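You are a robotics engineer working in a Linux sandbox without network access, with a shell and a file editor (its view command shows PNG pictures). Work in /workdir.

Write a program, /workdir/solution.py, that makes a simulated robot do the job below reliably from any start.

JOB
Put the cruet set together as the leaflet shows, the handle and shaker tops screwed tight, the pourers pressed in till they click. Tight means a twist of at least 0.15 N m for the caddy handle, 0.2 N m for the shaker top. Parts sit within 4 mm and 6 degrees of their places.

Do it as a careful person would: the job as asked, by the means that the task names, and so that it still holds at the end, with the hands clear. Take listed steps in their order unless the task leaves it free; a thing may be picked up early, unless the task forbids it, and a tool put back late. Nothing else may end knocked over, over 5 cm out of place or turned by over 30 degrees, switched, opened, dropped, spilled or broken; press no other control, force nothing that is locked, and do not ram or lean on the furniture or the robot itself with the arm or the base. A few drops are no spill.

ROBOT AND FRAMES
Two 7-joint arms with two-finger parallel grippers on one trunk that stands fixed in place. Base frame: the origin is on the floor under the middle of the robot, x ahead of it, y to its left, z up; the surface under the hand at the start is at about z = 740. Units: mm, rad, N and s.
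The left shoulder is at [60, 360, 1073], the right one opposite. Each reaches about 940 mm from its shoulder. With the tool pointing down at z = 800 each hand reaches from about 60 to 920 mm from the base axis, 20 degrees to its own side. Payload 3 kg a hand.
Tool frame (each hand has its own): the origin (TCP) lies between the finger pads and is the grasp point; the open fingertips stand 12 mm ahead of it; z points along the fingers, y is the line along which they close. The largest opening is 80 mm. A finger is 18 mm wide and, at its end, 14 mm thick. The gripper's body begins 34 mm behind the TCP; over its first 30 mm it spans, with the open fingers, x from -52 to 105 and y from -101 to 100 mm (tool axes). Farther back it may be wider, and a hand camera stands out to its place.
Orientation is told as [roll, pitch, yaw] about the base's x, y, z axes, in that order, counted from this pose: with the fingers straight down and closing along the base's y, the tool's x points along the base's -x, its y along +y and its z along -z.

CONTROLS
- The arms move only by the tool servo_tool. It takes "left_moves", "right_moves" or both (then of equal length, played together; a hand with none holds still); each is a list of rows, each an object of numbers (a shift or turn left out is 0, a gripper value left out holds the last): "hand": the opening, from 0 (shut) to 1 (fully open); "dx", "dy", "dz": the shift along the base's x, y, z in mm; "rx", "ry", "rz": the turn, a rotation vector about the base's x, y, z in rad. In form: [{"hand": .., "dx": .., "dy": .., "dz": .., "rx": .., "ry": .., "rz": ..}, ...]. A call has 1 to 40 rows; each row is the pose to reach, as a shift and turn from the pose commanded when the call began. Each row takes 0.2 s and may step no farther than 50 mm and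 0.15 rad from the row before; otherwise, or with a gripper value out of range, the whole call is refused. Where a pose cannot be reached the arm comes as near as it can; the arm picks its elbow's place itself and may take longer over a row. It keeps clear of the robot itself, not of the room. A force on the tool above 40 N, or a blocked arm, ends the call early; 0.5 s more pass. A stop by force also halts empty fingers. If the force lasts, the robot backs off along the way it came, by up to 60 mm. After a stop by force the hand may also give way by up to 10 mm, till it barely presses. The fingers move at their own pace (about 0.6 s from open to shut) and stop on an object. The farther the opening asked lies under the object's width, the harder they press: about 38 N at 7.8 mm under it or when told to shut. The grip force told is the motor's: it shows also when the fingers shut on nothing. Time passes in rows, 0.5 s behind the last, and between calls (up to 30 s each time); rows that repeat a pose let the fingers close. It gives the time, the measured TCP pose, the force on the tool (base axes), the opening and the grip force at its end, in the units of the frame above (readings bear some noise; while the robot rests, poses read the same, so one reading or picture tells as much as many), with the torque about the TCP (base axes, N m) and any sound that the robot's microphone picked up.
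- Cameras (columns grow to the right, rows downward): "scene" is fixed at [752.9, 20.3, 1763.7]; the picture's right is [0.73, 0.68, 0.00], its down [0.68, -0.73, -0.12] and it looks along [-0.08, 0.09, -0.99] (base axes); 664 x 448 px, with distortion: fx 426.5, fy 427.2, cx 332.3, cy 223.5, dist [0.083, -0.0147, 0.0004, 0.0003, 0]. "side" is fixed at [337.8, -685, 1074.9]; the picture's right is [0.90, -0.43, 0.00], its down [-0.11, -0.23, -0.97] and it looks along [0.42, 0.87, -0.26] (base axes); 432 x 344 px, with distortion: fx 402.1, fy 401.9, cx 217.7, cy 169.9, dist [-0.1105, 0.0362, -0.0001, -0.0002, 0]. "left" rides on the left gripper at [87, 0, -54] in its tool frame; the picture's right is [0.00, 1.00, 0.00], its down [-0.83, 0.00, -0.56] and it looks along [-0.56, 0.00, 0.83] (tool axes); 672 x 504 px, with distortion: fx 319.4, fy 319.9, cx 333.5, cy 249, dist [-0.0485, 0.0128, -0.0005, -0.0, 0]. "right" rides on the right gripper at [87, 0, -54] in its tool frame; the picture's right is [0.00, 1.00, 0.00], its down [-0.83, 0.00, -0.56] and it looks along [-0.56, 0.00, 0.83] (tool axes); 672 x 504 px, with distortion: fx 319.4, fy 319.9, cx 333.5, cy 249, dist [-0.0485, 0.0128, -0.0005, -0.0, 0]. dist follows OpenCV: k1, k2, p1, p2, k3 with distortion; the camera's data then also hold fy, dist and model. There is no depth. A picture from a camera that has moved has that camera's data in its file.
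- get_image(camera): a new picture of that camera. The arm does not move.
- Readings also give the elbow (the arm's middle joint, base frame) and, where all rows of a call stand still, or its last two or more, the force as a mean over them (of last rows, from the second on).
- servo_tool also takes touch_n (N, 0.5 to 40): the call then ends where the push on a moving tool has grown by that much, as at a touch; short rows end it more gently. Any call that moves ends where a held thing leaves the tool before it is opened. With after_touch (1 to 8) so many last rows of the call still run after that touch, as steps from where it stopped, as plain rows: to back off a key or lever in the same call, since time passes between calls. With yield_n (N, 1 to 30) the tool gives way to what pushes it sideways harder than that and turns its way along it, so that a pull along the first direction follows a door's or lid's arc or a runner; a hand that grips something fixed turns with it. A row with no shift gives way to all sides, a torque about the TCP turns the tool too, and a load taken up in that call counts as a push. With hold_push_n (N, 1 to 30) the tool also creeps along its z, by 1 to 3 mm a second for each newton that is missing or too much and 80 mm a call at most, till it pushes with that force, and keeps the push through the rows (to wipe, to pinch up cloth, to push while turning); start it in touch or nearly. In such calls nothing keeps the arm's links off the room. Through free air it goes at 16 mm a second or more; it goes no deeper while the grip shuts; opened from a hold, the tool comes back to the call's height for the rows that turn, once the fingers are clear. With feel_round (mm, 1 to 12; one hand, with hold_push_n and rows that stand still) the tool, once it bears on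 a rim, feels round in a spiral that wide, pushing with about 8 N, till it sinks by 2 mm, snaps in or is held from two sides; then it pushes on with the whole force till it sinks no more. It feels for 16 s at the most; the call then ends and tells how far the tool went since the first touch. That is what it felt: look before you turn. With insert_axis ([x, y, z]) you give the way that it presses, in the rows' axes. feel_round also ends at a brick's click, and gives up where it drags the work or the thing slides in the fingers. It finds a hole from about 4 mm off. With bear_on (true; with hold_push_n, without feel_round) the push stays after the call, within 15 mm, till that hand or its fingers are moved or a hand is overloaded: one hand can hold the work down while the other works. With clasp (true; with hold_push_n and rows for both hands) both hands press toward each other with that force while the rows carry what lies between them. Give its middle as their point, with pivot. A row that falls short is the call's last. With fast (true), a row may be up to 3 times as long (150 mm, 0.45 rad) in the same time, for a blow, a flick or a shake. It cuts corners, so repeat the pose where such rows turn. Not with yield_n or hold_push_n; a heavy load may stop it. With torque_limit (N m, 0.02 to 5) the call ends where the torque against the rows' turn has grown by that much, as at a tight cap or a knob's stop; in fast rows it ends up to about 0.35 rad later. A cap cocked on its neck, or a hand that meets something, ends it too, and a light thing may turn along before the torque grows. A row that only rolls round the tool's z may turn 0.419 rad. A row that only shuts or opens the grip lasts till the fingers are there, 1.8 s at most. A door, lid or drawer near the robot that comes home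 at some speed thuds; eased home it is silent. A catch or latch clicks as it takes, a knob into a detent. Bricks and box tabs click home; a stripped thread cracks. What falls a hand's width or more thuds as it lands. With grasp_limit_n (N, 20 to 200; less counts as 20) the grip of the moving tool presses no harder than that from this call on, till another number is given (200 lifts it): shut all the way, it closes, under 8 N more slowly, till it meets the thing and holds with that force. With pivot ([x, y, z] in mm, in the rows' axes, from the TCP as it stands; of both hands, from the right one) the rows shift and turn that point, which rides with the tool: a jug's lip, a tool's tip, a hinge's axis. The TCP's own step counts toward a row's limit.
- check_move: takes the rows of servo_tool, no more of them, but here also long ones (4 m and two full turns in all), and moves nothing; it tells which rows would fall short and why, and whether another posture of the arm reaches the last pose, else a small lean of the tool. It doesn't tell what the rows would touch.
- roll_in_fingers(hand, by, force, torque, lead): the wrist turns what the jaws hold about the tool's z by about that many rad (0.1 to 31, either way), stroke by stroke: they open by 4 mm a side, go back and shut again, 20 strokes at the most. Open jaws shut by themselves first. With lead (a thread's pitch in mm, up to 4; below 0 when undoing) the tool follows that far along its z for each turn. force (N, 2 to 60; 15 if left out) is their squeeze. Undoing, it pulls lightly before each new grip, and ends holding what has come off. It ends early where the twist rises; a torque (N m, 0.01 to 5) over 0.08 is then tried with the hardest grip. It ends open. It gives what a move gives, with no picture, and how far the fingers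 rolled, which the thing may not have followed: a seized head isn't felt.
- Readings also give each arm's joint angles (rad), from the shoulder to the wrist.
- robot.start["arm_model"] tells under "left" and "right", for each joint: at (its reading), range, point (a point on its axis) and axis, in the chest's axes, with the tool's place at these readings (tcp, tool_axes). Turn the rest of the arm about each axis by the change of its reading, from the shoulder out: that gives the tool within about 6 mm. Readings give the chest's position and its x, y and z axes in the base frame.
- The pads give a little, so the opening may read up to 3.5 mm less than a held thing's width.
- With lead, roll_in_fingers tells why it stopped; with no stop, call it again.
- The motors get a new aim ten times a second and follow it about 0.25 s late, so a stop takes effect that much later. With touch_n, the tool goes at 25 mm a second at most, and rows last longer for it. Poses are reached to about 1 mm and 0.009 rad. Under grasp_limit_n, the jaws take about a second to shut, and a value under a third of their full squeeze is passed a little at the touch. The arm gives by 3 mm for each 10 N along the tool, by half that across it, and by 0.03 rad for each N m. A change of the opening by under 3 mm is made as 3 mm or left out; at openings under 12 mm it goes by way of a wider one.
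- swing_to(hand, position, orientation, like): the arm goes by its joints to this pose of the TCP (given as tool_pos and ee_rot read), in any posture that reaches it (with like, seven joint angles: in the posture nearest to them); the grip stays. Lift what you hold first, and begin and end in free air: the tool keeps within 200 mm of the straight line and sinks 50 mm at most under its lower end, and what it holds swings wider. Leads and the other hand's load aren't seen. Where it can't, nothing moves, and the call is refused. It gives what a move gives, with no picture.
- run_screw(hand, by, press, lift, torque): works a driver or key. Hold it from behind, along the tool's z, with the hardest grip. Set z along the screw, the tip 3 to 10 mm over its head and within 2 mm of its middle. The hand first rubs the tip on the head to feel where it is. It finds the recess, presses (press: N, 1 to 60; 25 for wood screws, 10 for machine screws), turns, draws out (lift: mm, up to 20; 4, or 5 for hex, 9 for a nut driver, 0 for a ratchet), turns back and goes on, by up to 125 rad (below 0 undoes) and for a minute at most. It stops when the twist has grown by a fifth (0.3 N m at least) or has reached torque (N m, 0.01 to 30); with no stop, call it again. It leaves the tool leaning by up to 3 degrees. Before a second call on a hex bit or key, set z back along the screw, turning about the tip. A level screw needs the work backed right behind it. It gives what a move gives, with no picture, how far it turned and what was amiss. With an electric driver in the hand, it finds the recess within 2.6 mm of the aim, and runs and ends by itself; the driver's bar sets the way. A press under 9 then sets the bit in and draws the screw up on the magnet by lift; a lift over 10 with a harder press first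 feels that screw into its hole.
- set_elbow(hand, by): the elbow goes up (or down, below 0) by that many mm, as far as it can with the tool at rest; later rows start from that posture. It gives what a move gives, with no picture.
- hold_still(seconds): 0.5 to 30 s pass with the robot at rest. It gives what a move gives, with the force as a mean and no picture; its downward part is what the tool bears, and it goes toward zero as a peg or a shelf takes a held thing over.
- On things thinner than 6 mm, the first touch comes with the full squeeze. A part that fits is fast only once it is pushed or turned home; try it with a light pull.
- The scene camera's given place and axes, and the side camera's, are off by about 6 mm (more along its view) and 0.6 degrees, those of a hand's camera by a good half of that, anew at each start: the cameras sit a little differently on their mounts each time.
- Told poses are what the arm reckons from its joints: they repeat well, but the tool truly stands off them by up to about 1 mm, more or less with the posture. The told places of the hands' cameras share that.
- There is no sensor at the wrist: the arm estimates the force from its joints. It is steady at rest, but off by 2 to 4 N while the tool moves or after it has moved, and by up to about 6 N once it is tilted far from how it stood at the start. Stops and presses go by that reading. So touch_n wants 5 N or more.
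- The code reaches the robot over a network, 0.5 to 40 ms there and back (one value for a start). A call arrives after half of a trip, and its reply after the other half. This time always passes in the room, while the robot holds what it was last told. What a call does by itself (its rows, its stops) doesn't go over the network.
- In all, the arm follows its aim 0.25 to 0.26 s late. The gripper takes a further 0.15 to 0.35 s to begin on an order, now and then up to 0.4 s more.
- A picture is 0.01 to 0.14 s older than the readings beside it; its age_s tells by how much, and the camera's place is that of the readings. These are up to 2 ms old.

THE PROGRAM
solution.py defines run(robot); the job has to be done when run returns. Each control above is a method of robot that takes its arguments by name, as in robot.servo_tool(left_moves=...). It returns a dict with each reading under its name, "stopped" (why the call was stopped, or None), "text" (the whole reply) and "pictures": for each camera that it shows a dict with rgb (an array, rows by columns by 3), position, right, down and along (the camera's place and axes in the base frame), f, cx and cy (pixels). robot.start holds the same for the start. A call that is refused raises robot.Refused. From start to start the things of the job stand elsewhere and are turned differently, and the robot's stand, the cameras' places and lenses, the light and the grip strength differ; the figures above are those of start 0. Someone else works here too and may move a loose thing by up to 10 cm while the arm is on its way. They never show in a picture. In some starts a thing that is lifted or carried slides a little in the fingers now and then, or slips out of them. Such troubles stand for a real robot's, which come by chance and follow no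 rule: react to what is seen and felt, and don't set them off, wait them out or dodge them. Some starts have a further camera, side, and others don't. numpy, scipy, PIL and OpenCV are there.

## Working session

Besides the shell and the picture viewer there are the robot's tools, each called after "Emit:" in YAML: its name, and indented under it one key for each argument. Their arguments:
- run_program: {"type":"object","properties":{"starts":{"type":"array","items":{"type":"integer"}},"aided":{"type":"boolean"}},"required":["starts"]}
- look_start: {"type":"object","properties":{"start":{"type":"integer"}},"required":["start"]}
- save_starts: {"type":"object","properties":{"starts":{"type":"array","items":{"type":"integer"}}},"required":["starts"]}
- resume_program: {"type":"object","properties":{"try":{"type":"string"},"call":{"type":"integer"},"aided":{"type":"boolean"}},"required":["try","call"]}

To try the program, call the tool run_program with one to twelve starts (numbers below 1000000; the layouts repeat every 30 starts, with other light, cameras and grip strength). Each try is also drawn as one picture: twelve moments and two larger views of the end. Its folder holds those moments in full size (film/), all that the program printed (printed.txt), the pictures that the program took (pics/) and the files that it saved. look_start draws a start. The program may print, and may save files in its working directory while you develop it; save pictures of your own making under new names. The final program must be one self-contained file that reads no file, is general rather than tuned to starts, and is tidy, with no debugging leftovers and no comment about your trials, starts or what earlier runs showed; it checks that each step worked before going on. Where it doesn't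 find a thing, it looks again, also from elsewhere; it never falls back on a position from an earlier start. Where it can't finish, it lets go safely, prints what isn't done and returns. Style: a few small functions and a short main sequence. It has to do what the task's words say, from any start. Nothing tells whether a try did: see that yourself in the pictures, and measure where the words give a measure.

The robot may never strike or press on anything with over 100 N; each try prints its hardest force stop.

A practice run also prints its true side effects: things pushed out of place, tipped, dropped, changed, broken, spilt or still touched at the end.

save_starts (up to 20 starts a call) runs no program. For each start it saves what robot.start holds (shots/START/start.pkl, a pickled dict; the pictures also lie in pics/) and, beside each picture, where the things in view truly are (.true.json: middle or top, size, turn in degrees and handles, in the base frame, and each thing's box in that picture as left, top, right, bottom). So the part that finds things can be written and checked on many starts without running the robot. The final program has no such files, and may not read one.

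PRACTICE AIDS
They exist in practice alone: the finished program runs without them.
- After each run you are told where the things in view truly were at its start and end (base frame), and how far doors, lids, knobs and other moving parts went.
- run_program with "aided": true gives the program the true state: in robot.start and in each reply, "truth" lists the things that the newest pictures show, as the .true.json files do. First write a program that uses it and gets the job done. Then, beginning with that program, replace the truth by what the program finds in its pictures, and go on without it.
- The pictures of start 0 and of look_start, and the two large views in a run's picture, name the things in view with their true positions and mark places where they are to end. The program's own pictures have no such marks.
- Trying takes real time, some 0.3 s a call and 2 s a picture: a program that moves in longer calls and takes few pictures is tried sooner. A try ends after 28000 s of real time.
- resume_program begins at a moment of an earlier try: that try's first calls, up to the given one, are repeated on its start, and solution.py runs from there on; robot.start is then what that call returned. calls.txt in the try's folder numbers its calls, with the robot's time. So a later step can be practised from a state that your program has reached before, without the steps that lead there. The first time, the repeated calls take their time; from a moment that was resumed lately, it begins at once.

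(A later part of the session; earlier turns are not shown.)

Emit:
run_program:
  starts: [0,1,2,3,4,5,6,7]
  aided: true

```text
start 0: the program ran to its end; ended at 1156 s after 641 calls; force stops 0; side effects: none; picture: runs/016_start0/film.png
truly, at the start (base frame, mm): caddy base middle [659.0, 102.0, 774.0], turned 106.0 degrees; gallery plate middle [661.0, 377.0, 759.0], turned -83.0 degrees; oil bottle middle [778.0, -139.0, 806.0], turned 88.0 degrees; vinegar bottle middle [774.0, -239.0, 806.0], turned 88.0 degrees; shaker jar middle [703.0, -137.0, 790.0], turned 88.0 degrees; shaker jar middle [699.0, -236.0, 790.0], turned 88.0 degrees; caddy handle middle [779.0, 284.0, 804.0], turned 97.0 degrees; pourer middle [763.0, 435.0, 775.0], turned 97.0 degrees; pourer middle [771.0, 360.0, 775.0], turned 97.0 degrees; shaker top middle [632.0, -134.0, 754.0], turned 88.0 degrees; shaker top middle [628.0, -234.0, 754.0], turned 88.0 degrees; grey bottle tray middle [703.0, -187.0, 747.0], turned -92.0 degrees; grey caddy tray middle [688.0, 355.0, 750.0], turned -83.0 degrees
truly, at the end (base frame, mm): caddy base middle [472.0, 90.0, 774.0], turned 126.0 degrees; gallery plate middle [471.0, 89.0, 794.0], turned -54.0 degrees; oil bottle middle [480.0, 144.0, 817.0], turned 134.0 degrees; vinegar bottle middle [463.0, 34.0, 817.0], turned -38.0 degrees; shaker jar middle [527.0, 81.0, 801.0], turned -29.0 degrees; shaker jar middle [417.0, 99.0, 801.0], turned -112.0 degrees; caddy handle middle [472.0, 90.0, 857.0], turned 147.0 degrees; pourer middle [463.0, 34.0, 892.0], turned 134.0 degrees; pourer middle [480.0, 144.0, 892.0], turned 156.0 degrees; shaker top middle [527.0, 81.0, 844.0], turned 151.0 degrees; shaker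 top middle [417.0, 99.0, 844.0], turned 78.0 degrees; grey caddy tray middle [688.0, 355.0, 750.0], turned -83.0 degrees
force on the tool changed by as much as was asked; the commanded pose now lies on the row's line, as far along as the tool got []
 set_down pourer of the vinegar bottle 1139.3 True [ 1.   -0.62  1.02]
   stop 1142.9 [462.8   33.9  890.3    0.01  -0.     0.6 ] [ 0.2 -0.2  2.1] stopped in row 15 (left hand): the force on the tool changed by as much as was asked; the commanded pose now lies on the row's line, as far along as the tool got ['heard: snap']
   pic 167 left 1149.8
   pic 168 left 1153.3
   search [(0.47, 471.0, 87.0, 789.0), (0.24, 464.0, 87.0, 790.0), (0.24, 466.0, 86.0, 789.0), (0.15, 463.0, 88.0, 790.0)]
 caddy 0.47 [471.04  86.8  789.35] -54.270166770774004
   seat gallery plate 0.47 [ 0.03  0.01 -0.77] [  0.19   0.09 -54.26] True True
   seat handle 0.7 [0.19 0.54 0.38] [ -0.03  -0.04 -54.27] True True
   seat first jar 0.31 [ 0.65  0.38 -1.62] [  0.1    0.1  -54.27] True False
   seat second jar 0.5 [-0.43  1.1   1.67] [  0.19   0.45 -54.27] True True
   seat top of the first jar 0.64 [0.27 0.27 1.99] [  0.12   0.13 -54.27] True True
   seat top of the second jar 0.84 [ 0.6  -0.37 -0.99] [  0.37   0.06 -54.27] True True
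   seat oil bottle 0.39 [-0.59  0.14 -0.55] [ -0.22   0.23 -54.27] True True
   seat vinegar bottle 0.48 [-0.7  -0.61 -0.78] [ -0.24   0.34 -54.27] True True
   seat pourer of the oil bottle 0.65 [0.2  0.24 0.99] [ -0.    -0.11 -54.27] True True
   seat pourer of the vinegar bottle 0.69 [ 0.68 -0.09  1.12] [ -0.17  -0.05 -54.27] True True
     T base err [-0.96 -3.2   0.  ] true [472.0, 90.0, 774.0] yaw 126.0 tilt 0
     T gallery plate err [ 0.07 -2.19 -0.77] true [471.0, 89.0, 794.0] yaw -54.0 tilt 0
     T handle err [-0.74 -2.65 -0.39] true [472.0, 90.0, 857.0] yaw 147.0 tilt 0
     T first jar err [-0.85 -2.68 -2.39] true [527.0, 81.0, 801.0] yaw -29.0 tilt 0
     T second jar err [-0.8  -2.21  0.9 ] true [417.0, 99.0, 801.0] yaw -112.0 tilt 0
     T top of the first jar err [-0.58 -2.41 -0.4 ] true [527.0, 81.0, 844.0] yaw 151.0 tilt 0
     T top of the second jar err [-0.2  -2.58 -0.09] true [417.0, 99.0, 844.0] yaw 78.0 tilt 0
     T oil bottle err [-0.64 -2.62 -1.32] true [480.0, 144.0, 817.0] yaw 134.0 tilt 0
     T vinegar bottle err [-1.5  -2.24 -1.55] true [463.0, 34.0, 817.0] yaw -38.0 tilt 0
     T pourer of the oil bottle err [-0.44 -2.37 -0.34] true [480.0, 144.0, 892.0] yaw 156.0 tilt 0
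     T pourer of the vinegar bottle err [-0.82 -2.32 -0.42] true [463.0, 34.0, 892.0] yaw 134.0 tilt 0
Not done: first jar

start 1: the program ran to its end; ended at 469 s after 253 calls; force stops 0; side effects: none; picture: runs/016_start1/film.png
truly, at the start (base frame, mm): caddy base middle [791.0, 91.0, 774.0], turned -84.0 degrees; gallery plate middle [708.0, 363.0, 759.0], turned -103.0 degrees; oil bottle middle [802.0, -130.0, 806.0], turned 98.0 degrees; vinegar bottle middle [816.0, -229.0, 806.0], turned 98.0 degrees; shaker jar middle [728.0, -140.0, 790.0], turned 98.0 degrees; shaker jar middle [742.0, -239.0, 790.0], turned 98.0 degrees; caddy handle middle [788.0, 235.0, 804.0], turned 77.0 degrees; pourer middle [824.0, 383.0, 775.0], turned 77.0 degrees; pourer middle [807.0, 310.0, 775.0], turned 77.0 degrees; shaker top middle [657.0, -151.0, 754.0], turned 98.0 degrees; shaker top middle [671.0, -250.0, 754.0], turned 98.0 degrees
truly, at the end (base frame, mm): caddy base middle [507.0, 104.0, 774.0], turned -71.0 degrees; gallery plate middle [506.0, 104.0, 794.0], turned -71.0 degrees; oil bottle middle [802.0, -130.0, 806.0], turned 98.0 degrees; vinegar bottle middle [816.0, -229.0, 806.0], turned 98.0 degrees; shaker jar middle [728.0, -140.0, 790.0], turned 98.0 degrees; shaker jar middle [742.0, -239.0, 790.0], turned 98.0 degrees; caddy handle middle [507.0, 104.0, 858.0], turned 75.0 degrees; pourer middle [824.0, 383.0, 775.0], turned 77.0 degrees; pourer middle [807.0, 310.0, 775.0], turned 77.0 degrees; shaker top middle [657.0, -151.0, 754.0], turned 98.0 degrees; shaker top middle [671.0, -250.0, 754.0], turned 98.0 degrees
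97.8
   measure handle 0.16 [494.03  97.93 802.62] [ 1.19  0.03 -0.03] [0. 0. 0.]
     T handle err [-3.16 -1.09  2.64] true [496.0, 99.0, 859.0] yaw -130.0 tilt 0
Trouble: the handle is not where it was
   pic 65 left 406.3
   pic 66 left 409.8
   search [(0.76, 497.0, 99.0, 791.0), (0.49, 494.0, 99.0, 790.0), (0.34, 487.0, 101.0, 791.0), (0.28, 494.0, 92.0, 789.0)]
 caddy 0.76 [497.48  99.02 791.34] -61.560791413250996
   seat gallery plate 0.76 [-0.11 -0.01  1.35] [  0.06  -0.3  -61.59] True True
   seat handle 0.68 [0.01 0.64 2.33] [ -0.07   0.07 -61.56] True False
     T base err [1.48 0.02 0.  ] true [496.0, 99.0, 774.0] yaw -61.0 tilt 0
     T gallery plate err [1.38 0.01 1.35] true [496.0, 99.0, 794.0] yaw -61.0 tilt 0
     T handle err [1.38 0.65 1.69] true [496.0, 99.0, 859.0] yaw -130.0 tilt 0
   pic 67 left 414.1
   measure handle 0.7 [497.88  99.55 802.  ] [ 0.49 -0.09  0.32] [0. 0. 0.]
     T handle err [1.88 0.55 2.  ] true [496.0, 99.0, 859.0] yaw -130.0 tilt 0
   pic 68 left 415.1
   measure handle 0.72 [497.8   99.35 801.85] [-0.08 -0.2  -0.16] [0. 0. 0.]
     T handle err [1.8  0.35 1.85] true [496.0, 99.0, 859.0] yaw -130.0 tilt 0
   pic 69 left 417.6
   measure handle 0.68 [497.78  99.45 801.79] [-0.02  0.1  -0.06] [0. 0. 0.]
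     T handle err [1.78 0.45 1.79] true [496.0, 99.0, 859.0] yaw -130.0 tilt 0
 grasp handle 418.8 [495.9   99.9  908.5    0.     0.01   1.5 ] 27.8 43.1
   stroke 424.6 9 3.0 [498.4   99.   908.3   -0.     0.01  -1.5 ] [-7.7  4.  10.8] [ 0.13 -0.05 -0.14]
   pic 70 left 432.3
   measure handle 0.69 [499.52 100.58 801.51] [ 1.75  1.12 -0.27] [0. 0. 0.]
     T handle err [1.52 0.58 1.51] true [498.0, 100.0, 859.0] yaw 58.0 tilt 0
   stroke 440.2 9 3.0 [501.1 100.5 906.6  -0.   -0.   -1.5] [-6.7  3.1 17.9] [-0.07  0.34  0.  ]
   pic 71 left 447.3
   measure handle 0.69 [502.68 101.74 801.11] [ 3.16  1.16 -0.4 ] [0. 0. 0.]
     T handle err [ 1.68 -0.26  2.11] true [501.0, 102.0, 858.0] yaw -114.0 tilt 0
   stroke 455.2 9 2.99 [506.7 103.4 906.9   0.   -0.   -1.5] [1.6 3.4 6.9] [-0.18 -0.11  0.02]
   pic 72 left 462.8
   measure handle 0.08 [503.62 101.7  801.39] [ 0.93 -0.04  0.28] [0. 0. 0.]
     T handle err [-4.32 -2.26  2.11] true [507.0, 104.0, 858.0] yaw 75.0 tilt 0
Trouble: the handle is not where it was
Stopped: the handle is not where it was
Not done: handle, first jar, second jar, top of the first jar, top of the second jar, oil bottle, vinegar bottle, pourer of the oil bottle, pourer of the vinegar bottle

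start 2: the program ran to its end; ended at 783 s after 400 calls; force stops 0; side effects: none; picture: runs/016_start2/film.png
truly, at the start (base frame, mm): caddy base middle [692.0, -34.0, 774.0], turned -3.0 degrees; gallery plate middle [696.0, 220.0, 759.0], turned -75.0 degrees; oil bottle middle [809.0, -216.0, 806.0], turned 85.0 degrees; vinegar bottle middle [800.0, -316.0, 806.0], turned 85.0 degrees; shaker jar middle [734.0, -210.0, 790.0], turned 85.0 degrees; shaker jar middle [725.0, -309.0, 790.0], turned 85.0 degrees; caddy handle middle [826.0, 143.0, 804.0], turned 105.0 degrees; pourer middle [789.0, 290.0, 775.0], turned 105.0 degrees; pourer middle [808.0, 218.0, 775.0], turned 105.0 degrees; shaker top middle [663.0, -204.0, 754.0], turned 85.0 degrees; shaker top middle [655.0, -303.0, 754.0], turned 85.0 degrees; grey bottle tray middle [732.0, -260.0, 747.0], turned -95.0 degrees; grey caddy tray middle [726.0, 202.0, 750.0], turned -75.0 degrees
truly, at the end (base frame, mm): caddy base middle [491.0, -15.0, 774.0], turned -47.0 degrees; gallery plate middle [491.0, -16.0, 794.0], turned -47.0 degrees; oil bottle middle [872.0, -207.0, 767.0], turned 64.0 degrees; vinegar bottle middle [770.0, -280.0, 806.0], turned 77.0 degrees; shaker jar middle [732.0, -205.0, 764.0], turned 80.0 degrees; shaker jar middle [546.0, -18.0, 801.0], turned 131.0 degrees; caddy handle middle [491.0, -15.0, 857.0], turned 167.0 degrees; pourer middle [789.0, 290.0, 775.0], turned 105.0 degrees; pourer middle [808.0, 218.0, 775.0], turned 105.0 degrees; shaker top middle [650.0, -150.0, 754.0], turned 77.0 degrees; shaker top middle [628.0, -248.0, 754.0], turned 77.0 degrees
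0.0, 1.0]]
stopped in row 3 (right hand): the force on the tool changed by as much as was asked; the commanded pose now lies on the row's line, as far along as the tool got
Trouble: the right hand met something
   pic 109 right 755.7
   pic 110 right 759.2
   search [(0.74, 490.0, -15.0, 791.0), (0.37, 483.0, -16.0, 790.0), (0.35, 483.0, -14.0, 790.0), (0.17, 482.0, -20.0, 790.0)]
 caddy 0.74 [490.01 -14.59 790.94] -47.27278405539411
   seat gallery plate 0.74 [-0.13 -0.02  1.  ] [  0.3   -0.56 -47.3 ] True True
   seat handle 0.68 [0.11 0.59 0.14] [  0.12  -0.01 -47.27] True True
   seat first jar 0.44 [ 0.02  0.77 -1.11] [ -0.17   0.44 -47.27] True True
     T base err [-0.99  0.41  0.  ] true [491.0, -15.0, 774.0] yaw -47.0 tilt 0
     T gallery plate err [-1.11  1.39  1.  ] true [491.0, -16.0, 794.0] yaw -47.0 tilt 0
     T handle err [-1.    0.98  1.14] true [491.0, -15.0, 857.0] yaw 167.0 tilt 0
     T first jar err [-0.98  1.95 -0.11] true [546.0, -18.0, 801.0] yaw 131.0 tilt 0
   pic 111 right 762.1
   pic 112 right 764.3
   search [(0.4, 767.0, -276.0, 747.0), (0.24, 733.0, -300.0, 743.0), (0.22, 773.0, -319.0, 744.0), (0.19, 785.0, -240.0, 744.0)]
 locate second jar 0.4 (array([ 767.01, -276.14,  746.94]),)
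   pic 113 right 769.7
   measure second jar 0.32 [ 767.23 -280.43  747.16] [ 0.21 -4.29  0.22] [0. 0. 0.]
     T second jar err [ 35.23 -75.43  28.16] true [732.0, -205.0, 764.0] yaw 80.0 tilt 90
   pic 114 right 773.8
   measure second jar 0.32 [ 767.29 -281.15  748.54] [ 0.07 -0.72  1.38] [0. 0. 0.]
     T second jar err [ 35.29 -76.15  29.54] true [732.0, -205.0, 764.0] yaw 80.0 tilt 90
   stop 776.2 [ 768.8 -280.   833.1    0.    -0.     1.8] [ 0.3 -1.4  1.3] stopped in row 3 (right hand): the force on the tool changed by as much as was asked; the commanded pose now lies on the row's line, as far along as the tool got []
   miss [ 768.8 -280.   833.1    0.    -0.     1.8] [ 767.83 -281.03  823.54    0.      0.      1.8 ] about the tool's z of: [4.189, -2.443]
chest position: [-0.0, 0.0, 1073.0]
chest axes: [[1.0, 0.0, 0.0], [0.0, 1.0, 0.0], [0.0, 0.0, 1.0]]
stopped in row 3 (right hand): the force on the tool changed by as much as was asked; the commanded pose now lies on the row's line, as far along as the tool got
Trouble: the right hand met something
Stopped: the right hand met something
Not done: second jar, top of the first jar, top of the second jar, oil bottle, vinegar bottle, pourer of the oil bottle, pourer of the vinegar bottle

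start 3: the program ran to its end; ended at 1048 s after 583 calls; force stops 0; side effects: none; picture: runs/016_start3/film.png
truly, at the start (base frame, mm): caddy base middle [556.0, -14.0, 774.0], turned 53.0 degrees; gallery plate middle [600.0, 257.0, 759.0], turned -94.0 degrees; oil bottle middle [717.0, -224.0, 806.0], turned 89.0 degrees; vinegar bottle middle [715.0, -324.0, 806.0], turned 89.0 degrees; shaker jar middle [642.0, -222.0, 790.0], turned 89.0 degrees; shaker jar middle [640.0, -322.0, 790.0], turned 89.0 degrees; caddy handle middle [700.0, 143.0, 804.0], turned 86.0 degrees; pourer middle [711.0, 295.0, 775.0], turned 86.0 degrees; pourer middle [706.0, 220.0, 775.0], turned 86.0 degrees; shaker top middle [571.0, -221.0, 754.0], turned 89.0 degrees; shaker top middle [569.0, -321.0, 754.0], turned 89.0 degrees; grey caddy tray middle [624.0, 231.0, 750.0], turned -94.0 degrees; grey bottle tray middle [643.0, -272.0, 747.0], turned -91.0 degrees; cruet leaflet middle [891.0, -18.0, 873.0], turned -87.0 degrees
truly, at the end (base frame, mm): caddy base middle [399.0, -23.0, 774.0], turned 37.0 degrees; gallery plate middle [400.0, -24.0, 794.0], turned -54.0 degrees; oil bottle middle [408.0, 31.0, 817.0], turned 134.0 degrees; vinegar bottle middle [391.0, -79.0, 817.0], turned -37.0 degrees; shaker jar middle [455.0, -32.0, 801.0], turned 46.0 degrees; shaker jar middle [345.0, -15.0, 801.0], turned 72.0 degrees; caddy handle middle [399.0, -23.0, 857.0], turned 146.0 degrees; pourer middle [711.0, 295.0, 775.0], turned 86.0 degrees; pourer middle [706.0, 220.0, 775.0], turned 86.0 degrees; shaker top middle [455.0, -32.0, 844.0], turned -133.0 degrees; shaker top middle [345.0, -15.0, 844.0], turned -102.0 degrees; grey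 bottle tray middle [643.0, -272.0, 747.0], turned -91.0 degrees; grey caddy tray middle [624.0, 231.0, 750.0], turned -94.0 degrees
22.0, 791.0), (0.23, 395.0, -21.0, 789.0), (0.2, 391.0, -23.0, 789.0), (0.13, 403.0, -24.0, 789.0)]
 caddy 0.45 [398.81 -22.44 790.84] -53.41109115511412
   search [(0.45, 399.0, -22.0, 791.0), (0.21, 397.0, -21.0, 790.0), (0.2, 391.0, -23.0, 789.0), (0.13, 403.0, -24.0, 789.0)]
 caddy 0.45 [398.81 -22.44 790.84] -53.41109115511412
     T base err [-0.01  0.69  0.  ] true [399.0, -23.0, 774.0] yaw 37.0 tilt 0
     T gallery plate err [-1.09  1.67  0.72] true [400.0, -24.0, 794.0] yaw -54.0 tilt 0
     T handle err [-0.07  0.94  0.82] true [399.0, -23.0, 857.0] yaw 146.0 tilt 0
     T first jar err [-0.94  1.52 -0.35] true [455.0, -32.0, 801.0] yaw 46.0 tilt 0
     T second jar err [-1.03  0.71  1.72] true [345.0, -15.0, 801.0] yaw 72.0 tilt 0
     T top of the first jar err [-0.25  1.59  0.48] true [455.0, -32.0, 844.0] yaw -133.0 tilt 0
     T top of the second jar err [-0.41  1.37  0.79] true [345.0, -15.0, 844.0] yaw -102.0 tilt 0
     T oil bottle err [-0.58  1.2   0.41] true [408.0, 31.0, 817.0] yaw 134.0 tilt 0
     T vinegar bottle err [0.   1.95 0.97] true [391.0, -79.0, 817.0] yaw -37.0 tilt 0
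Trouble: the caddy is not to be seen
   pic 149 right 1038.9
   pic 150 right 1042.3
   search [(0.44, 399.0, -22.0, 791.0), (0.22, 394.0, -21.0, 790.0), (0.2, 391.0, -23.0, 789.0), (0.12, 406.0, -23.0, 790.0)]
 caddy 0.44 [398.68 -22.4  790.77] -53.44123676023717
   search [(0.44, 399.0, -22.0, 791.0), (0.22, 394.0, -21.0, 790.0), (0.2, 391.0, -23.0, 789.0), (0.13, 398.0, -9.0, 789.0)]
 caddy 0.44 [398.68 -22.4  790.77] -53.44123676023717
     T base err [-0.01  0.69  0.  ] true [399.0, -23.0, 774.0] yaw 37.0 tilt 0
     T gallery plate err [-1.09  1.67  0.72] true [400.0, -24.0, 794.0] yaw -54.0 tilt 0
     T handle err [-0.07  0.94  0.82] true [399.0, -23.0, 857.0] yaw 146.0 tilt 0
     T first jar err [-0.94  1.52 -0.35] true [455.0, -32.0, 801.0] yaw 46.0 tilt 0
     T second jar err [-1.03  0.71  1.72] true [345.0, -15.0, 801.0] yaw 72.0 tilt 0
     T top of the first jar err [-0.25  1.59  0.48] true [455.0, -32.0, 844.0] yaw -133.0 tilt 0
     T top of the second jar err [-0.41  1.37  0.79] true [345.0, -15.0, 844.0] yaw -102.0 tilt 0
     T oil bottle err [-0.58  1.2   0.41] true [408.0, 31.0, 817.0] yaw 134.0 tilt 0
     T vinegar bottle err [0.   1.95 0.97] true [391.0, -79.0, 817.0] yaw -37.0 tilt 0
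Trouble: the caddy is not to be seen
Stopped: the caddy is not to be seen
Not done: first jar, pourer of the oil bottle, pourer of the vinegar bottle

start 4: the program ran to its end; ended at 659 s after 356 calls; force stops 0; side effects: none; picture: runs/016_start4/film.png
truly, at the start (base frame, mm): caddy base middle [643.0, 60.0, 774.0], turned -40.0 degrees; gallery plate middle [647.0, 362.0, 759.0], turned -75.0 degrees; oil bottle middle [750.0, -142.0, 806.0], turned 90.0 degrees; vinegar bottle middle [751.0, -242.0, 806.0], turned 90.0 degrees; shaker jar middle [675.0, -142.0, 790.0], turned 90.0 degrees; shaker jar middle [676.0, -242.0, 790.0], turned 90.0 degrees; caddy handle middle [777.0, 286.0, 804.0], turned 105.0 degrees; pourer middle [740.0, 433.0, 775.0], turned 105.0 degrees; pourer middle [759.0, 361.0, 775.0], turned 105.0 degrees; shaker top middle [604.0, -143.0, 754.0], turned 90.0 degrees; shaker top middle [605.0, -243.0, 754.0], turned 90.0 degrees; grey bottle tray middle [678.0, -192.0, 747.0], turned -90.0 degrees; grey caddy tray middle [677.0, 344.0, 750.0], turned -75.0 degrees; tea towel middle [840.0, -449.0, 763.0], its own corners [[973.0, -362.0, 762.0], [956.0, -446.0, 741.0], [743.0, -486.0, 741.0], [863.0, -422.0, 785.0]], 24% lying open
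truly, at the end (base frame, mm): caddy base middle [443.0, 112.0, 774.0], turned -56.0 degrees; gallery plate middle [443.0, 112.0, 794.0], turned -57.0 degrees; oil bottle middle [750.0, -142.0, 806.0], turned 90.0 degrees; vinegar bottle middle [751.0, -242.0, 806.0], turned 90.0 degrees; shaker jar middle [497.0, 101.0, 801.0], turned 109.0 degrees; shaker jar middle [676.0, -242.0, 790.0], turned 90.0 degrees; caddy handle middle [443.0, 112.0, 857.0], turned 175.0 degrees; pourer middle [740.0, 433.0, 775.0], turned 105.0 degrees; pourer middle [759.0, 361.0, 775.0], turned 105.0 degrees; shaker top middle [604.0, -143.0, 754.0], turned 90.0 degrees; shaker top middle [605.0, -243.0, 754.0], turned 90.0 degrees; grey caddy tray middle [677.0, 344.0, 750.0], turned -75.0 degrees
 0.4 ] 37.4 34.7
 carry first jar 880.2420501359776 [571.2   85.   880.24   0.01   0.     0.33]
 carry first jar 879.9 [497.69  99.03 880.28   0.01   0.     0.33]
   pic 96 right 622.7
   measure first jar 0.59 [499.04  99.79 804.02] [ 0.43 -0.29 -1.32] [0.09 0.95 0.01]
     T first jar err [ 3.69 -0.56 -3.99] true [496.0, 100.0, 853.0] yaw 105.0 tilt 2
   skew right [ 2.1  -1.04 -1.69]
   align [ 0.65 -0.55 45.17]
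   align [-0.59  0.1  44.67]
   align [ 0.45 -0.43 44.37]
   align [-0.69  0.34 45.16]
   stop 628.8 [496.6   99.6  867.1    0.    -0.01   0.33] [ 0.9  0.7 -0.4] stopped in row 9 (right hand): the force on the tool changed by as much as was asked; the commanded pose now lies on the row's line, as far along as the tool got []
 set_down first jar 628.8 True [ 0.21  0.34 33.96]
   align [-0.41  0.34 45.08]
   align [-0.21  0.34 45.08]
   align [ 0.45 -0.57 44.66]
   align [-0.71 -0.07 44.46]
   stop 635.0 [496.6   99.8  867.    -0.    -0.01   0.33] [ 1.5  0.9 -0.1] stopped in row 9 (right hand): the force on the tool changed by as much as was asked; the commanded pose now lies on the row's line, as far along as the tool got []
 set_down first jar 635.0 True [ 0.41  0.2  33.87]
   align [-1.39 -0.6  45.17]
   align [ 0.36 -0.06 45.19]
   stop 643.4 [496.9   99.7  829.3   -0.01  -0.02   0.33] [-0.2  0.4 -0.2] stopped in row 28 (right hand): the force on the tool changed by as much as was asked; the commanded pose now lies on the row's line, as far along as the tool got []
 set_down first jar 643.4 True [ 1.36 -0.16 -3.81]
Trouble: the first jar does not go into its place
 carry first jar 881.1292120831416 [497.58  99.9  881.13  -0.    -0.01   0.4 ]
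   pic 97 right 645.6
   measure first jar 0.59 [500.35  99.72 804.22] [ 0.14 -0.05 -0.13] [0.19 0.25 0.  ]
     T first jar err [ 3.46 -0.31 -3.78] true [497.0, 100.0, 853.0] yaw 109.0 tilt 1
   skew right [ 2.41 -1.5  -1.82]
   align [ 0.41  0.06 18.39]
   align [-0.49  0.26 18.09]
   align [-0.09  0.09 17.4 ]
   stop 652.8 [497.   100.3  829.2   -0.01  -0.02   0.4 ] [-1.  -0.1  0.5] stopped in row 13 (right hand): the force on the tool changed by as much as was asked; the commanded pose now lies on the row's line, as far along as the tool got []
 set_down first jar 652.8 True [ 0.35  0.01 -1.49]
Stopped: the first jar does not go into its place
Not done: first jar, second jar, top of the first jar, top of the second jar, oil bottle, vinegar bottle, pourer of the oil bottle, pourer of the vinegar bottle

start 5: the program ran to its end; ended at 1156 s after 648 calls; force stops 0; side effects: none; picture: runs/016_start5/film.png
truly, at the start (base frame, mm): caddy base middle [632.0, 88.0, 774.0], turned -178.0 degrees; gallery plate middle [606.0, 370.0, 759.0], turned -85.0 degrees; oil bottle middle [719.0, -106.0, 806.0], turned 91.0 degrees; vinegar bottle middle [721.0, -206.0, 806.0], turned 91.0 degrees; shaker jar middle [644.0, -107.0, 790.0], turned 91.0 degrees; shaker jar middle [646.0, -207.0, 790.0], turned 91.0 degrees; caddy handle middle [722.0, 272.0, 804.0], turned 95.0 degrees; pourer middle [710.0, 424.0, 775.0], turned 95.0 degrees; pourer middle [716.0, 349.0, 775.0], turned 95.0 degrees; shaker top middle [573.0, -108.0, 754.0], turned 91.0 degrees; shaker top middle [575.0, -208.0, 754.0], turned 91.0 degrees; grey caddy tray middle [633.0, 347.0, 750.0], turned -85.0 degrees; grey bottle tray middle [647.0, -157.0, 747.0],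 turned -89.0 degrees; tea towel middle [790.0, -449.0, 763.0], its own corners [[923.0, -362.0, 762.0], [906.0, -446.0, 741.0], [693.0, -486.0, 741.0], [813.0, -422.0, 785.0]], 24% lying open; cruet leaflet middle [913.0, 37.0, 873.0], turned -90.0 degrees
truly, at the end (base frame, mm): caddy base middle [419.0, 106.0, 774.0], turned -152.0 degrees; gallery plate middle [419.0, 105.0, 794.0], turned -61.0 degrees; oil bottle middle [435.0, 158.0, 817.0], turned 125.0 degrees; vinegar bottle middle [402.0, 52.0, 817.0], turned -47.0 degrees; shaker jar middle [472.0, 90.0, 801.0], turned 73.0 degrees; shaker jar middle [366.0, 121.0, 801.0], turned -161.0 degrees; caddy handle middle [419.0, 106.0, 857.0], turned 141.0 degrees; pourer middle [710.0, 424.0, 775.0], turned 95.0 degrees; pourer middle [716.0, 349.0, 775.0], turned 95.0 degrees; shaker top middle [472.0, 90.0, 844.0], turned -106.0 degrees; shaker top middle [366.0, 121.0, 844.0], turned 23.0 degrees; grey caddy tray middle [633.0, 347.0, 750.0], turned -85.0 degrees
790.0), (0.22, 410.0, 106.0, 788.0), (0.21, 417.0, 109.0, 791.0), (0.14, 419.0, 113.0, 790.0)]
 caddy 0.44 [417.49 104.92 790.42] -61.409195373015166
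   search [(0.44, 417.0, 105.0, 790.0), (0.22, 410.0, 106.0, 788.0), (0.21, 417.0, 109.0, 791.0), (0.14, 419.0, 116.0, 790.0)]
 caddy 0.44 [417.49 104.92 790.42] -61.409195373015166
     T base err [-1.16 -1.05  0.  ] true [419.0, 106.0, 774.0] yaw -152.0 tilt 0
     T gallery plate err [-1.25 -0.02  0.07] true [419.0, 105.0, 794.0] yaw -61.0 tilt 0
     T handle err [-0.78 -0.59  0.45] true [419.0, 106.0, 857.0] yaw 141.0 tilt 0
     T first jar err [ 0.11  0.43 -1.19] true [472.0, 90.0, 801.0] yaw 73.0 tilt 0
     T second jar err [-1.35 -0.67  1.17] true [366.0, 121.0, 801.0] yaw -161.0 tilt 0
     T top of the first jar err [-0.46  0.32  0.02] true [472.0, 90.0, 844.0] yaw -106.0 tilt 0
     T top of the second jar err [-1.17  0.42  0.3 ] true [366.0, 121.0, 844.0] yaw 23.0 tilt 0
     T oil bottle err [-1.26 -0.09 -0.02] true [435.0, 158.0, 817.0] yaw 125.0 tilt 0
     T vinegar bottle err [0.01 0.47 0.72] true [402.0, 52.0, 817.0] yaw -47.0 tilt 0
Trouble: the caddy is not to be seen
   pic 166 right 1146.0
   pic 167 right 1149.5
   search [(0.44, 418.0, 105.0, 790.0), (0.21, 410.0, 106.0, 790.0), (0.19, 413.0, 107.0, 789.0), (0.13, 419.0, 112.0, 790.0)]
 caddy 0.44 [417.56 104.97 790.42] -61.50366866971419
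   search [(0.44, 418.0, 105.0, 790.0), (0.21, 410.0, 106.0, 790.0), (0.19, 413.0, 107.0, 789.0), (0.14, 456.0, 73.0, 791.0)]
 caddy 0.44 [417.56 104.97 790.42] -61.50366866971419
     T base err [-1.16 -1.05  0.  ] true [419.0, 106.0, 774.0] yaw -152.0 tilt 0
     T gallery plate err [-1.25 -0.02  0.07] true [419.0, 105.0, 794.0] yaw -61.0 tilt 0
     T handle err [-0.78 -0.59  0.45] true [419.0, 106.0, 857.0] yaw 141.0 tilt 0
     T first jar err [ 0.11  0.43 -1.19] true [472.0, 90.0, 801.0] yaw 73.0 tilt 0
     T second jar err [-1.35 -0.67  1.17] true [366.0, 121.0, 801.0] yaw -161.0 tilt 0
     T top of the first jar err [-0.46  0.32  0.02] true [472.0, 90.0, 844.0] yaw -106.0 tilt 0
     T top of the second jar err [-1.17  0.42  0.3 ] true [366.0, 121.0, 844.0] yaw 23.0 tilt 0
     T oil bottle err [-1.26 -0.09 -0.02] true [435.0, 158.0, 817.0] yaw 125.0 tilt 0
     T vinegar bottle err [0.01 0.47 0.72] true [402.0, 52.0, 817.0] yaw -47.0 tilt 0
Trouble: the caddy is not to be seen
Stopped: the caddy is not to be seen
Not done: first jar, pourer of the oil bottle, pourer of the vinegar bottle

start 6: the program ran to its end; ended at 1035 s after 567 calls; force stops 0; side effects: none; picture: runs/016_start6/film.png
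truly, at the start (base frame, mm): caddy base middle [732.0, -46.0, 774.0], turned 1.0 degrees; gallery plate middle [710.0, 240.0, 759.0], turned -90.0 degrees; oil bottle middle [805.0, -217.0, 806.0], turned 93.0 degrees; vinegar bottle middle [811.0, -317.0, 806.0], turned 93.0 degrees; shaker jar middle [730.0, -221.0, 790.0], turned 93.0 degrees; shaker jar middle [736.0, -321.0, 790.0], turned 93.0 degrees; caddy handle middle [817.0, 133.0, 804.0], turned 90.0 degrees; pourer middle [818.0, 285.0, 775.0], turned 90.0 degrees; pourer middle [818.0, 210.0, 775.0], turned 90.0 degrees; shaker top middle [660.0, -225.0, 754.0], turned 93.0 degrees; shaker top middle [665.0, -325.0, 754.0], turned 93.0 degrees; grey bottle tray middle [735.0, -271.0, 747.0], turned -87.0 degrees; grey caddy tray middle [735.0, 215.0, 750.0], turned -90.0 degrees
truly, at the end (base frame, mm): caddy base middle [497.0, -15.0, 774.0], turned 41.0 degrees; gallery plate middle [497.0, -16.0, 794.0], turned -50.0 degrees; oil bottle middle [501.0, 39.0, 817.0], turned 142.0 degrees; vinegar bottle middle [493.0, -71.0, 817.0], turned 39.0 degrees; shaker jar middle [552.0, -19.0, 801.0], turned 91.0 degrees; shaker jar middle [441.0, -10.0, 801.0], turned -88.0 degrees; caddy handle middle [497.0, -15.0, 857.0], turned 147.0 degrees; pourer middle [818.0, 285.0, 775.0], turned 90.0 degrees; pourer middle [818.0, 210.0, 775.0], turned 90.0 degrees; shaker top middle [552.0, -19.0, 844.0], turned -91.0 degrees; shaker top middle [441.0, -10.0, 844.0], turned 102.0 degrees
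, 790.0), (0.25, 495.0, -13.0, 791.0), (0.21, 495.0, -8.0, 790.0), (0.13, 495.0, -19.0, 790.0)]
 caddy 0.45 [495.4  -16.28 790.08] -49.70268616902884
   search [(0.45, 495.0, -16.0, 790.0), (0.25, 495.0, -13.0, 791.0), (0.21, 488.0, -16.0, 790.0), (0.13, 495.0, -17.0, 790.0)]
 caddy 0.45 [495.4  -16.28 790.08] -49.70268616902884
     T base err [-0.64 -0.22  0.  ] true [497.0, -15.0, 774.0] yaw 41.0 tilt 0
     T gallery plate err [-0.72  0.77  0.19] true [497.0, -16.0, 794.0] yaw -50.0 tilt 0
     T handle err [-0.89 -0.12  0.13] true [497.0, -15.0, 857.0] yaw 147.0 tilt 0
     T first jar err [ 0.61  0.45 -1.23] true [552.0, -19.0, 801.0] yaw 91.0 tilt 0
     T second jar err [-0.02 -0.63  1.06] true [441.0, -10.0, 801.0] yaw -88.0 tilt 0
     T top of the first jar err [ 0.22  0.56 -0.03] true [552.0, -19.0, 844.0] yaw -91.0 tilt 0
     T top of the second jar err [-0.16 -0.33  0.31] true [441.0, -10.0, 844.0] yaw 102.0 tilt 0
     T oil bottle err [-1.38  0.57 -0.35] true [501.0, 39.0, 817.0] yaw 142.0 tilt 0
     T vinegar bottle err [-0.95  0.67 -0.25] true [493.0, -71.0, 817.0] yaw 39.0 tilt 0
Trouble: the caddy is not to be seen
   pic 148 left 1025.4
   pic 149 left 1028.8
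   search [(0.45, 495.0, -16.0, 790.0), (0.24, 495.0, -14.0, 791.0), (0.21, 495.0, -8.0, 790.0), (0.13, 495.0, -20.0, 790.0)]
 caddy 0.45 [495.37 -16.28 789.72] -49.775871962607965
   search [(0.45, 495.0, -16.0, 790.0), (0.22, 492.0, -14.0, 791.0), (0.21, 495.0, -8.0, 790.0), (0.13, 495.0, -17.0, 790.0)]
 caddy 0.45 [495.37 -16.28 789.72] -49.775871962607965
     T base err [-0.64 -0.22  0.  ] true [497.0, -15.0, 774.0] yaw 41.0 tilt 0
     T gallery plate err [-0.72  0.77  0.19] true [497.0, -16.0, 794.0] yaw -50.0 tilt 0
     T handle err [-0.89 -0.12  0.13] true [497.0, -15.0, 857.0] yaw 147.0 tilt 0
     T first jar err [ 0.61  0.45 -1.23] true [552.0, -19.0, 801.0] yaw 91.0 tilt 0
     T second jar err [-0.02 -0.63  1.06] true [441.0, -10.0, 801.0] yaw -88.0 tilt 0
     T top of the first jar err [ 0.22  0.56 -0.03] true [552.0, -19.0, 844.0] yaw -91.0 tilt 0
     T top of the second jar err [-0.16 -0.33  0.31] true [441.0, -10.0, 844.0] yaw 102.0 tilt 0
     T oil bottle err [-1.38  0.57 -0.35] true [501.0, 39.0, 817.0] yaw 142.0 tilt 0
     T vinegar bottle err [-0.95  0.67 -0.25] true [493.0, -71.0, 817.0] yaw 39.0 tilt 0
Trouble: the caddy is not to be seen
Stopped: the caddy is not to be seen
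Not done: first jar, pourer of the oil bottle, pourer of the vinegar bottle

start 7: the program ran to its end; ended at 411 s after 235 calls; force stops 0; side effects: none; picture: runs/016_start7/film.png
truly, at the start (base frame, mm): caddy base middle [693.0, 115.0, 774.0], turned 3.0 degrees; gallery plate middle [701.0, 394.0, 759.0], turned -84.0 degrees; oil bottle middle [814.0, -52.0, 806.0], turned 95.0 degrees; vinegar bottle middle [823.0, -152.0, 806.0], turned 95.0 degrees; shaker jar middle [739.0, -59.0, 790.0], turned 95.0 degrees; shaker jar middle [749.0, -159.0, 790.0], turned 95.0 degrees; caddy handle middle [818.0, 298.0, 804.0], turned 96.0 degrees; pourer middle [804.0, 450.0, 775.0], turned 96.0 degrees; pourer middle [812.0, 375.0, 775.0], turned 96.0 degrees; shaker top middle [669.0, -66.0, 754.0], turned 95.0 degrees; shaker top middle [678.0, -166.0, 754.0], turned 95.0 degrees; grey bottle tray middle [746.0, -109.0, 747.0], turned -85.0 degrees; grey caddy tray middle [728.0, 372.0, 750.0], turned -84.0 degrees; tea towel middle [890.0, -399.0, 763.0], its own corners [[1023.0, -312.0, 762.0], [1006.0, -396.0, 741.0], [793.0, -436.0, 741.0], [913.0, -372.0, 785.0]], 24% lying open
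truly, at the end (base frame, mm): caddy base middle [511.0, 150.0, 774.0], turned 32.0 degrees; gallery plate middle [510.0, 149.0, 794.0], turned -59.0 degrees; oil bottle middle [814.0, -52.0, 806.0], turned 95.0 degrees; vinegar bottle middle [823.0, -152.0, 806.0], turned 95.0 degrees; shaker jar middle [739.0, -59.0, 790.0], turned 95.0 degrees; shaker jar middle [749.0, -159.0, 790.0], turned 95.0 degrees; caddy handle middle [511.0, 150.0, 859.0], turned -113.0 degrees; pourer middle [804.0, 450.0, 775.0], turned 96.0 degrees; pourer middle [812.0, 375.0, 775.0], turned 96.0 degrees; shaker top middle [669.0, -66.0, 754.0], turned 95.0 degrees; shaker top middle [678.0, -166.0, 754.0], turned 95.0 degrees
 61 left 353.1
   measure handle 0.6 [503.   148.71 800.73] [-0.1   0.02 -0.03] [0. 0. 0.]
     T handle err [ 1.   -0.29 -0.27] true [502.0, 149.0, 860.0] yaw -130.0 tilt 0
   pic 62 left 355.5
   measure handle 0.62 [502.97 148.45 801.11] [-0.03 -0.25  0.38] [0. 0. 0.]
     T handle err [ 0.97 -0.55  0.11] true [502.0, 149.0, 860.0] yaw -130.0 tilt 0
 grasp handle 356.8 [502.  148.9 906.8  -0.    0.    1.5] 28.5 28.2
   stroke 362.5 9 3.0 [506.1 149.9 906.6   0.   -0.   -1.5] [1.1 5.5 9. ] [-0.32 -0.11 -0.04]
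   pic 63 left 369.8
   measure handle 0.09 [503.61 148.09 801.52] [ 0.64 -0.37  0.41] [0. 0. 0.]
     T handle err [-3.03 -1.55  0.11] true [506.0, 150.0, 860.0] yaw 59.0 tilt 0
Trouble: the handle is not where it was
   pic 64 left 378.3
   pic 65 left 381.7
   search [(0.73, 507.0, 149.0, 790.0), (0.73, 507.0, 149.0, 790.0), (0.34, 498.0, 150.0, 789.0), (0.24, 504.0, 140.0, 790.0)]
 caddy 0.73 [507.19 148.98 789.71] -56.068978111231964
   seat gallery plate 0.73 [-0.02  0.08 -0.34] [ -0.28  -0.3  -56.11] True True
   seat handle 0.58 [0.29 0.37 2.55] [ -0.05   0.03 -56.07] True False
     T base err [ 1.19 -1.02  0.  ] true [506.0, 150.0, 774.0] yaw 35.0 tilt 0
     T gallery plate err [ 1.18 -0.94 -0.34] true [506.0, 150.0, 794.0] yaw -56.0 tilt 0
     T handle err [ 1.46 -0.58 -0.79] true [506.0, 150.0, 860.0] yaw 59.0 tilt 0
   pic 66 left 386.0
   measure handle 0.6 [507.71 149.28 800.5 ] [ 0.24 -0.14  0.29] [0. 0. 0.]
     T handle err [ 1.71 -0.72 -0.5 ] true [506.0, 150.0, 860.0] yaw 59.0 tilt 0
   pic 67 left 387.0
   measure handle 0.61 [507.53 149.41 800.26] [-0.18  0.13 -0.24] [0. 0. 0.]
     T handle err [ 1.53 -0.59 -0.74] true [506.0, 150.0, 860.0] yaw 59.0 tilt 0
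   pic 68 left 389.4
   measure handle 0.64 [507.41 149.16 800.78] [-0.11 -0.25  0.52] [0. 0. 0.]
     T handle err [ 1.41 -0.84 -0.22] true [506.0, 150.0, 860.0] yaw 59.0 tilt 0
 grasp handle 391.6 [506.4  149.5  906.7    0.     0.     1.51] 29.0 28.1
   stroke 397.3 9 3.0 [509.4  150.3  906.5    0.     0.01  -1.5 ] [0.3 2.9 5.7] [-0.17 -0.09 -0.12]
   pic 69 left 404.7
   measure handle 0.13 [508.59 148.97 800.48] [ 1.17 -0.19 -0.31] [0. 0. 0.]
     T handle err [-3.59 -0.84  0.78] true [511.0, 150.0, 859.0] yaw -113.0 tilt 0
Trouble: the handle is not where it was
Stopped: the handle is not where it was
Not done: handle, first jar, second jar, top of the first jar, top of the second jar, oil bottle, vinegar bottle, pourer of the oil bottle, pourer of the vinegar bottle
```

```bash
cd /workdir; grep -n "=====\|Trouble\|locate\|grasp\|set_down" runs/016_start2/printed.txt | cut -c1-170 | tail -32
```

```text
61: set_down base 80.5 True [-0.05 -0.09  0.81]
74:===== gallery plate 124.4
83: locate gallery plate 0.92 (array([694.96, 218.15, 755.61]),)
93: grasp gallery plate 153.4 [694.9  218.9  761.    -0.     0.    -0.54] 65.2 42.9
102: set_down gallery plate 169.7 True [-0.07 -0.38  1.7 ]
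110:===== handle 177.9
121: locate handle 0.66 (array([825.79, 141.56, 745.35]),)
131: grasp handle 201.4 [824.7  143.2  852.3    0.    -0.13  -0.  ] 28.8 43.5
143: set_down handle 218.9 True [ 0.06 -0.48  0.75]
215:===== first jar 106.9
228: locate first jar 0.52 (array([ 734.32, -209.3 ,  746.56]),)
238: grasp first jar 476.5 [ 734.2 -208.8  821.4    0.     0.     0. ] 37.1 43.2
244:Trouble: the first jar is not where it was
270: locate first jar 0.52 (array([ 697.85, -261.81,  744.3 ]),)
280: grasp first jar 540.5 [ 695.8  -262.3   820.5     0.     -0.01   -0.4 ] 36.7 43.4
289: set_down first jar 557.8 True [-0.32  0.2   2.96]
294: set_down first jar 567.6 True [ 0.89 -0.16  2.96]
298: set_down first jar 576.2 True [0.15 0.33 2.86]
299:Trouble: the first jar does not go into its place
307: set_down first jar 586.9 True [ 0.33 -0.51  1.63]
328: locate first jar 0.5 (array([ 699.06, -261.59,  745.54]),)
338: grasp first jar 635.5 [ 696.3 -262.8  821.4   -0.     0.    -0.4] 36.7 43.2
350: set_down first jar 656.0 True [0.04 0.11 0.42]
362:===== second jar 666.1
377: locate second jar 0.38 (array([ 768.16, -275.88,  745.46]),)
389:Trouble: the right hand met something
404: locate second jar 0.39 (array([ 768.18, -275.44,  746.92]),)
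416:Trouble: the right hand met something
431: locate second jar 0.4 (array([ 767.02, -275.59,  745.86]),)
443:Trouble: the right hand met something
458: locate second jar 0.4 (array([ 767.01, -276.14,  746.94]),)
470:Trouble: the right hand met something
```

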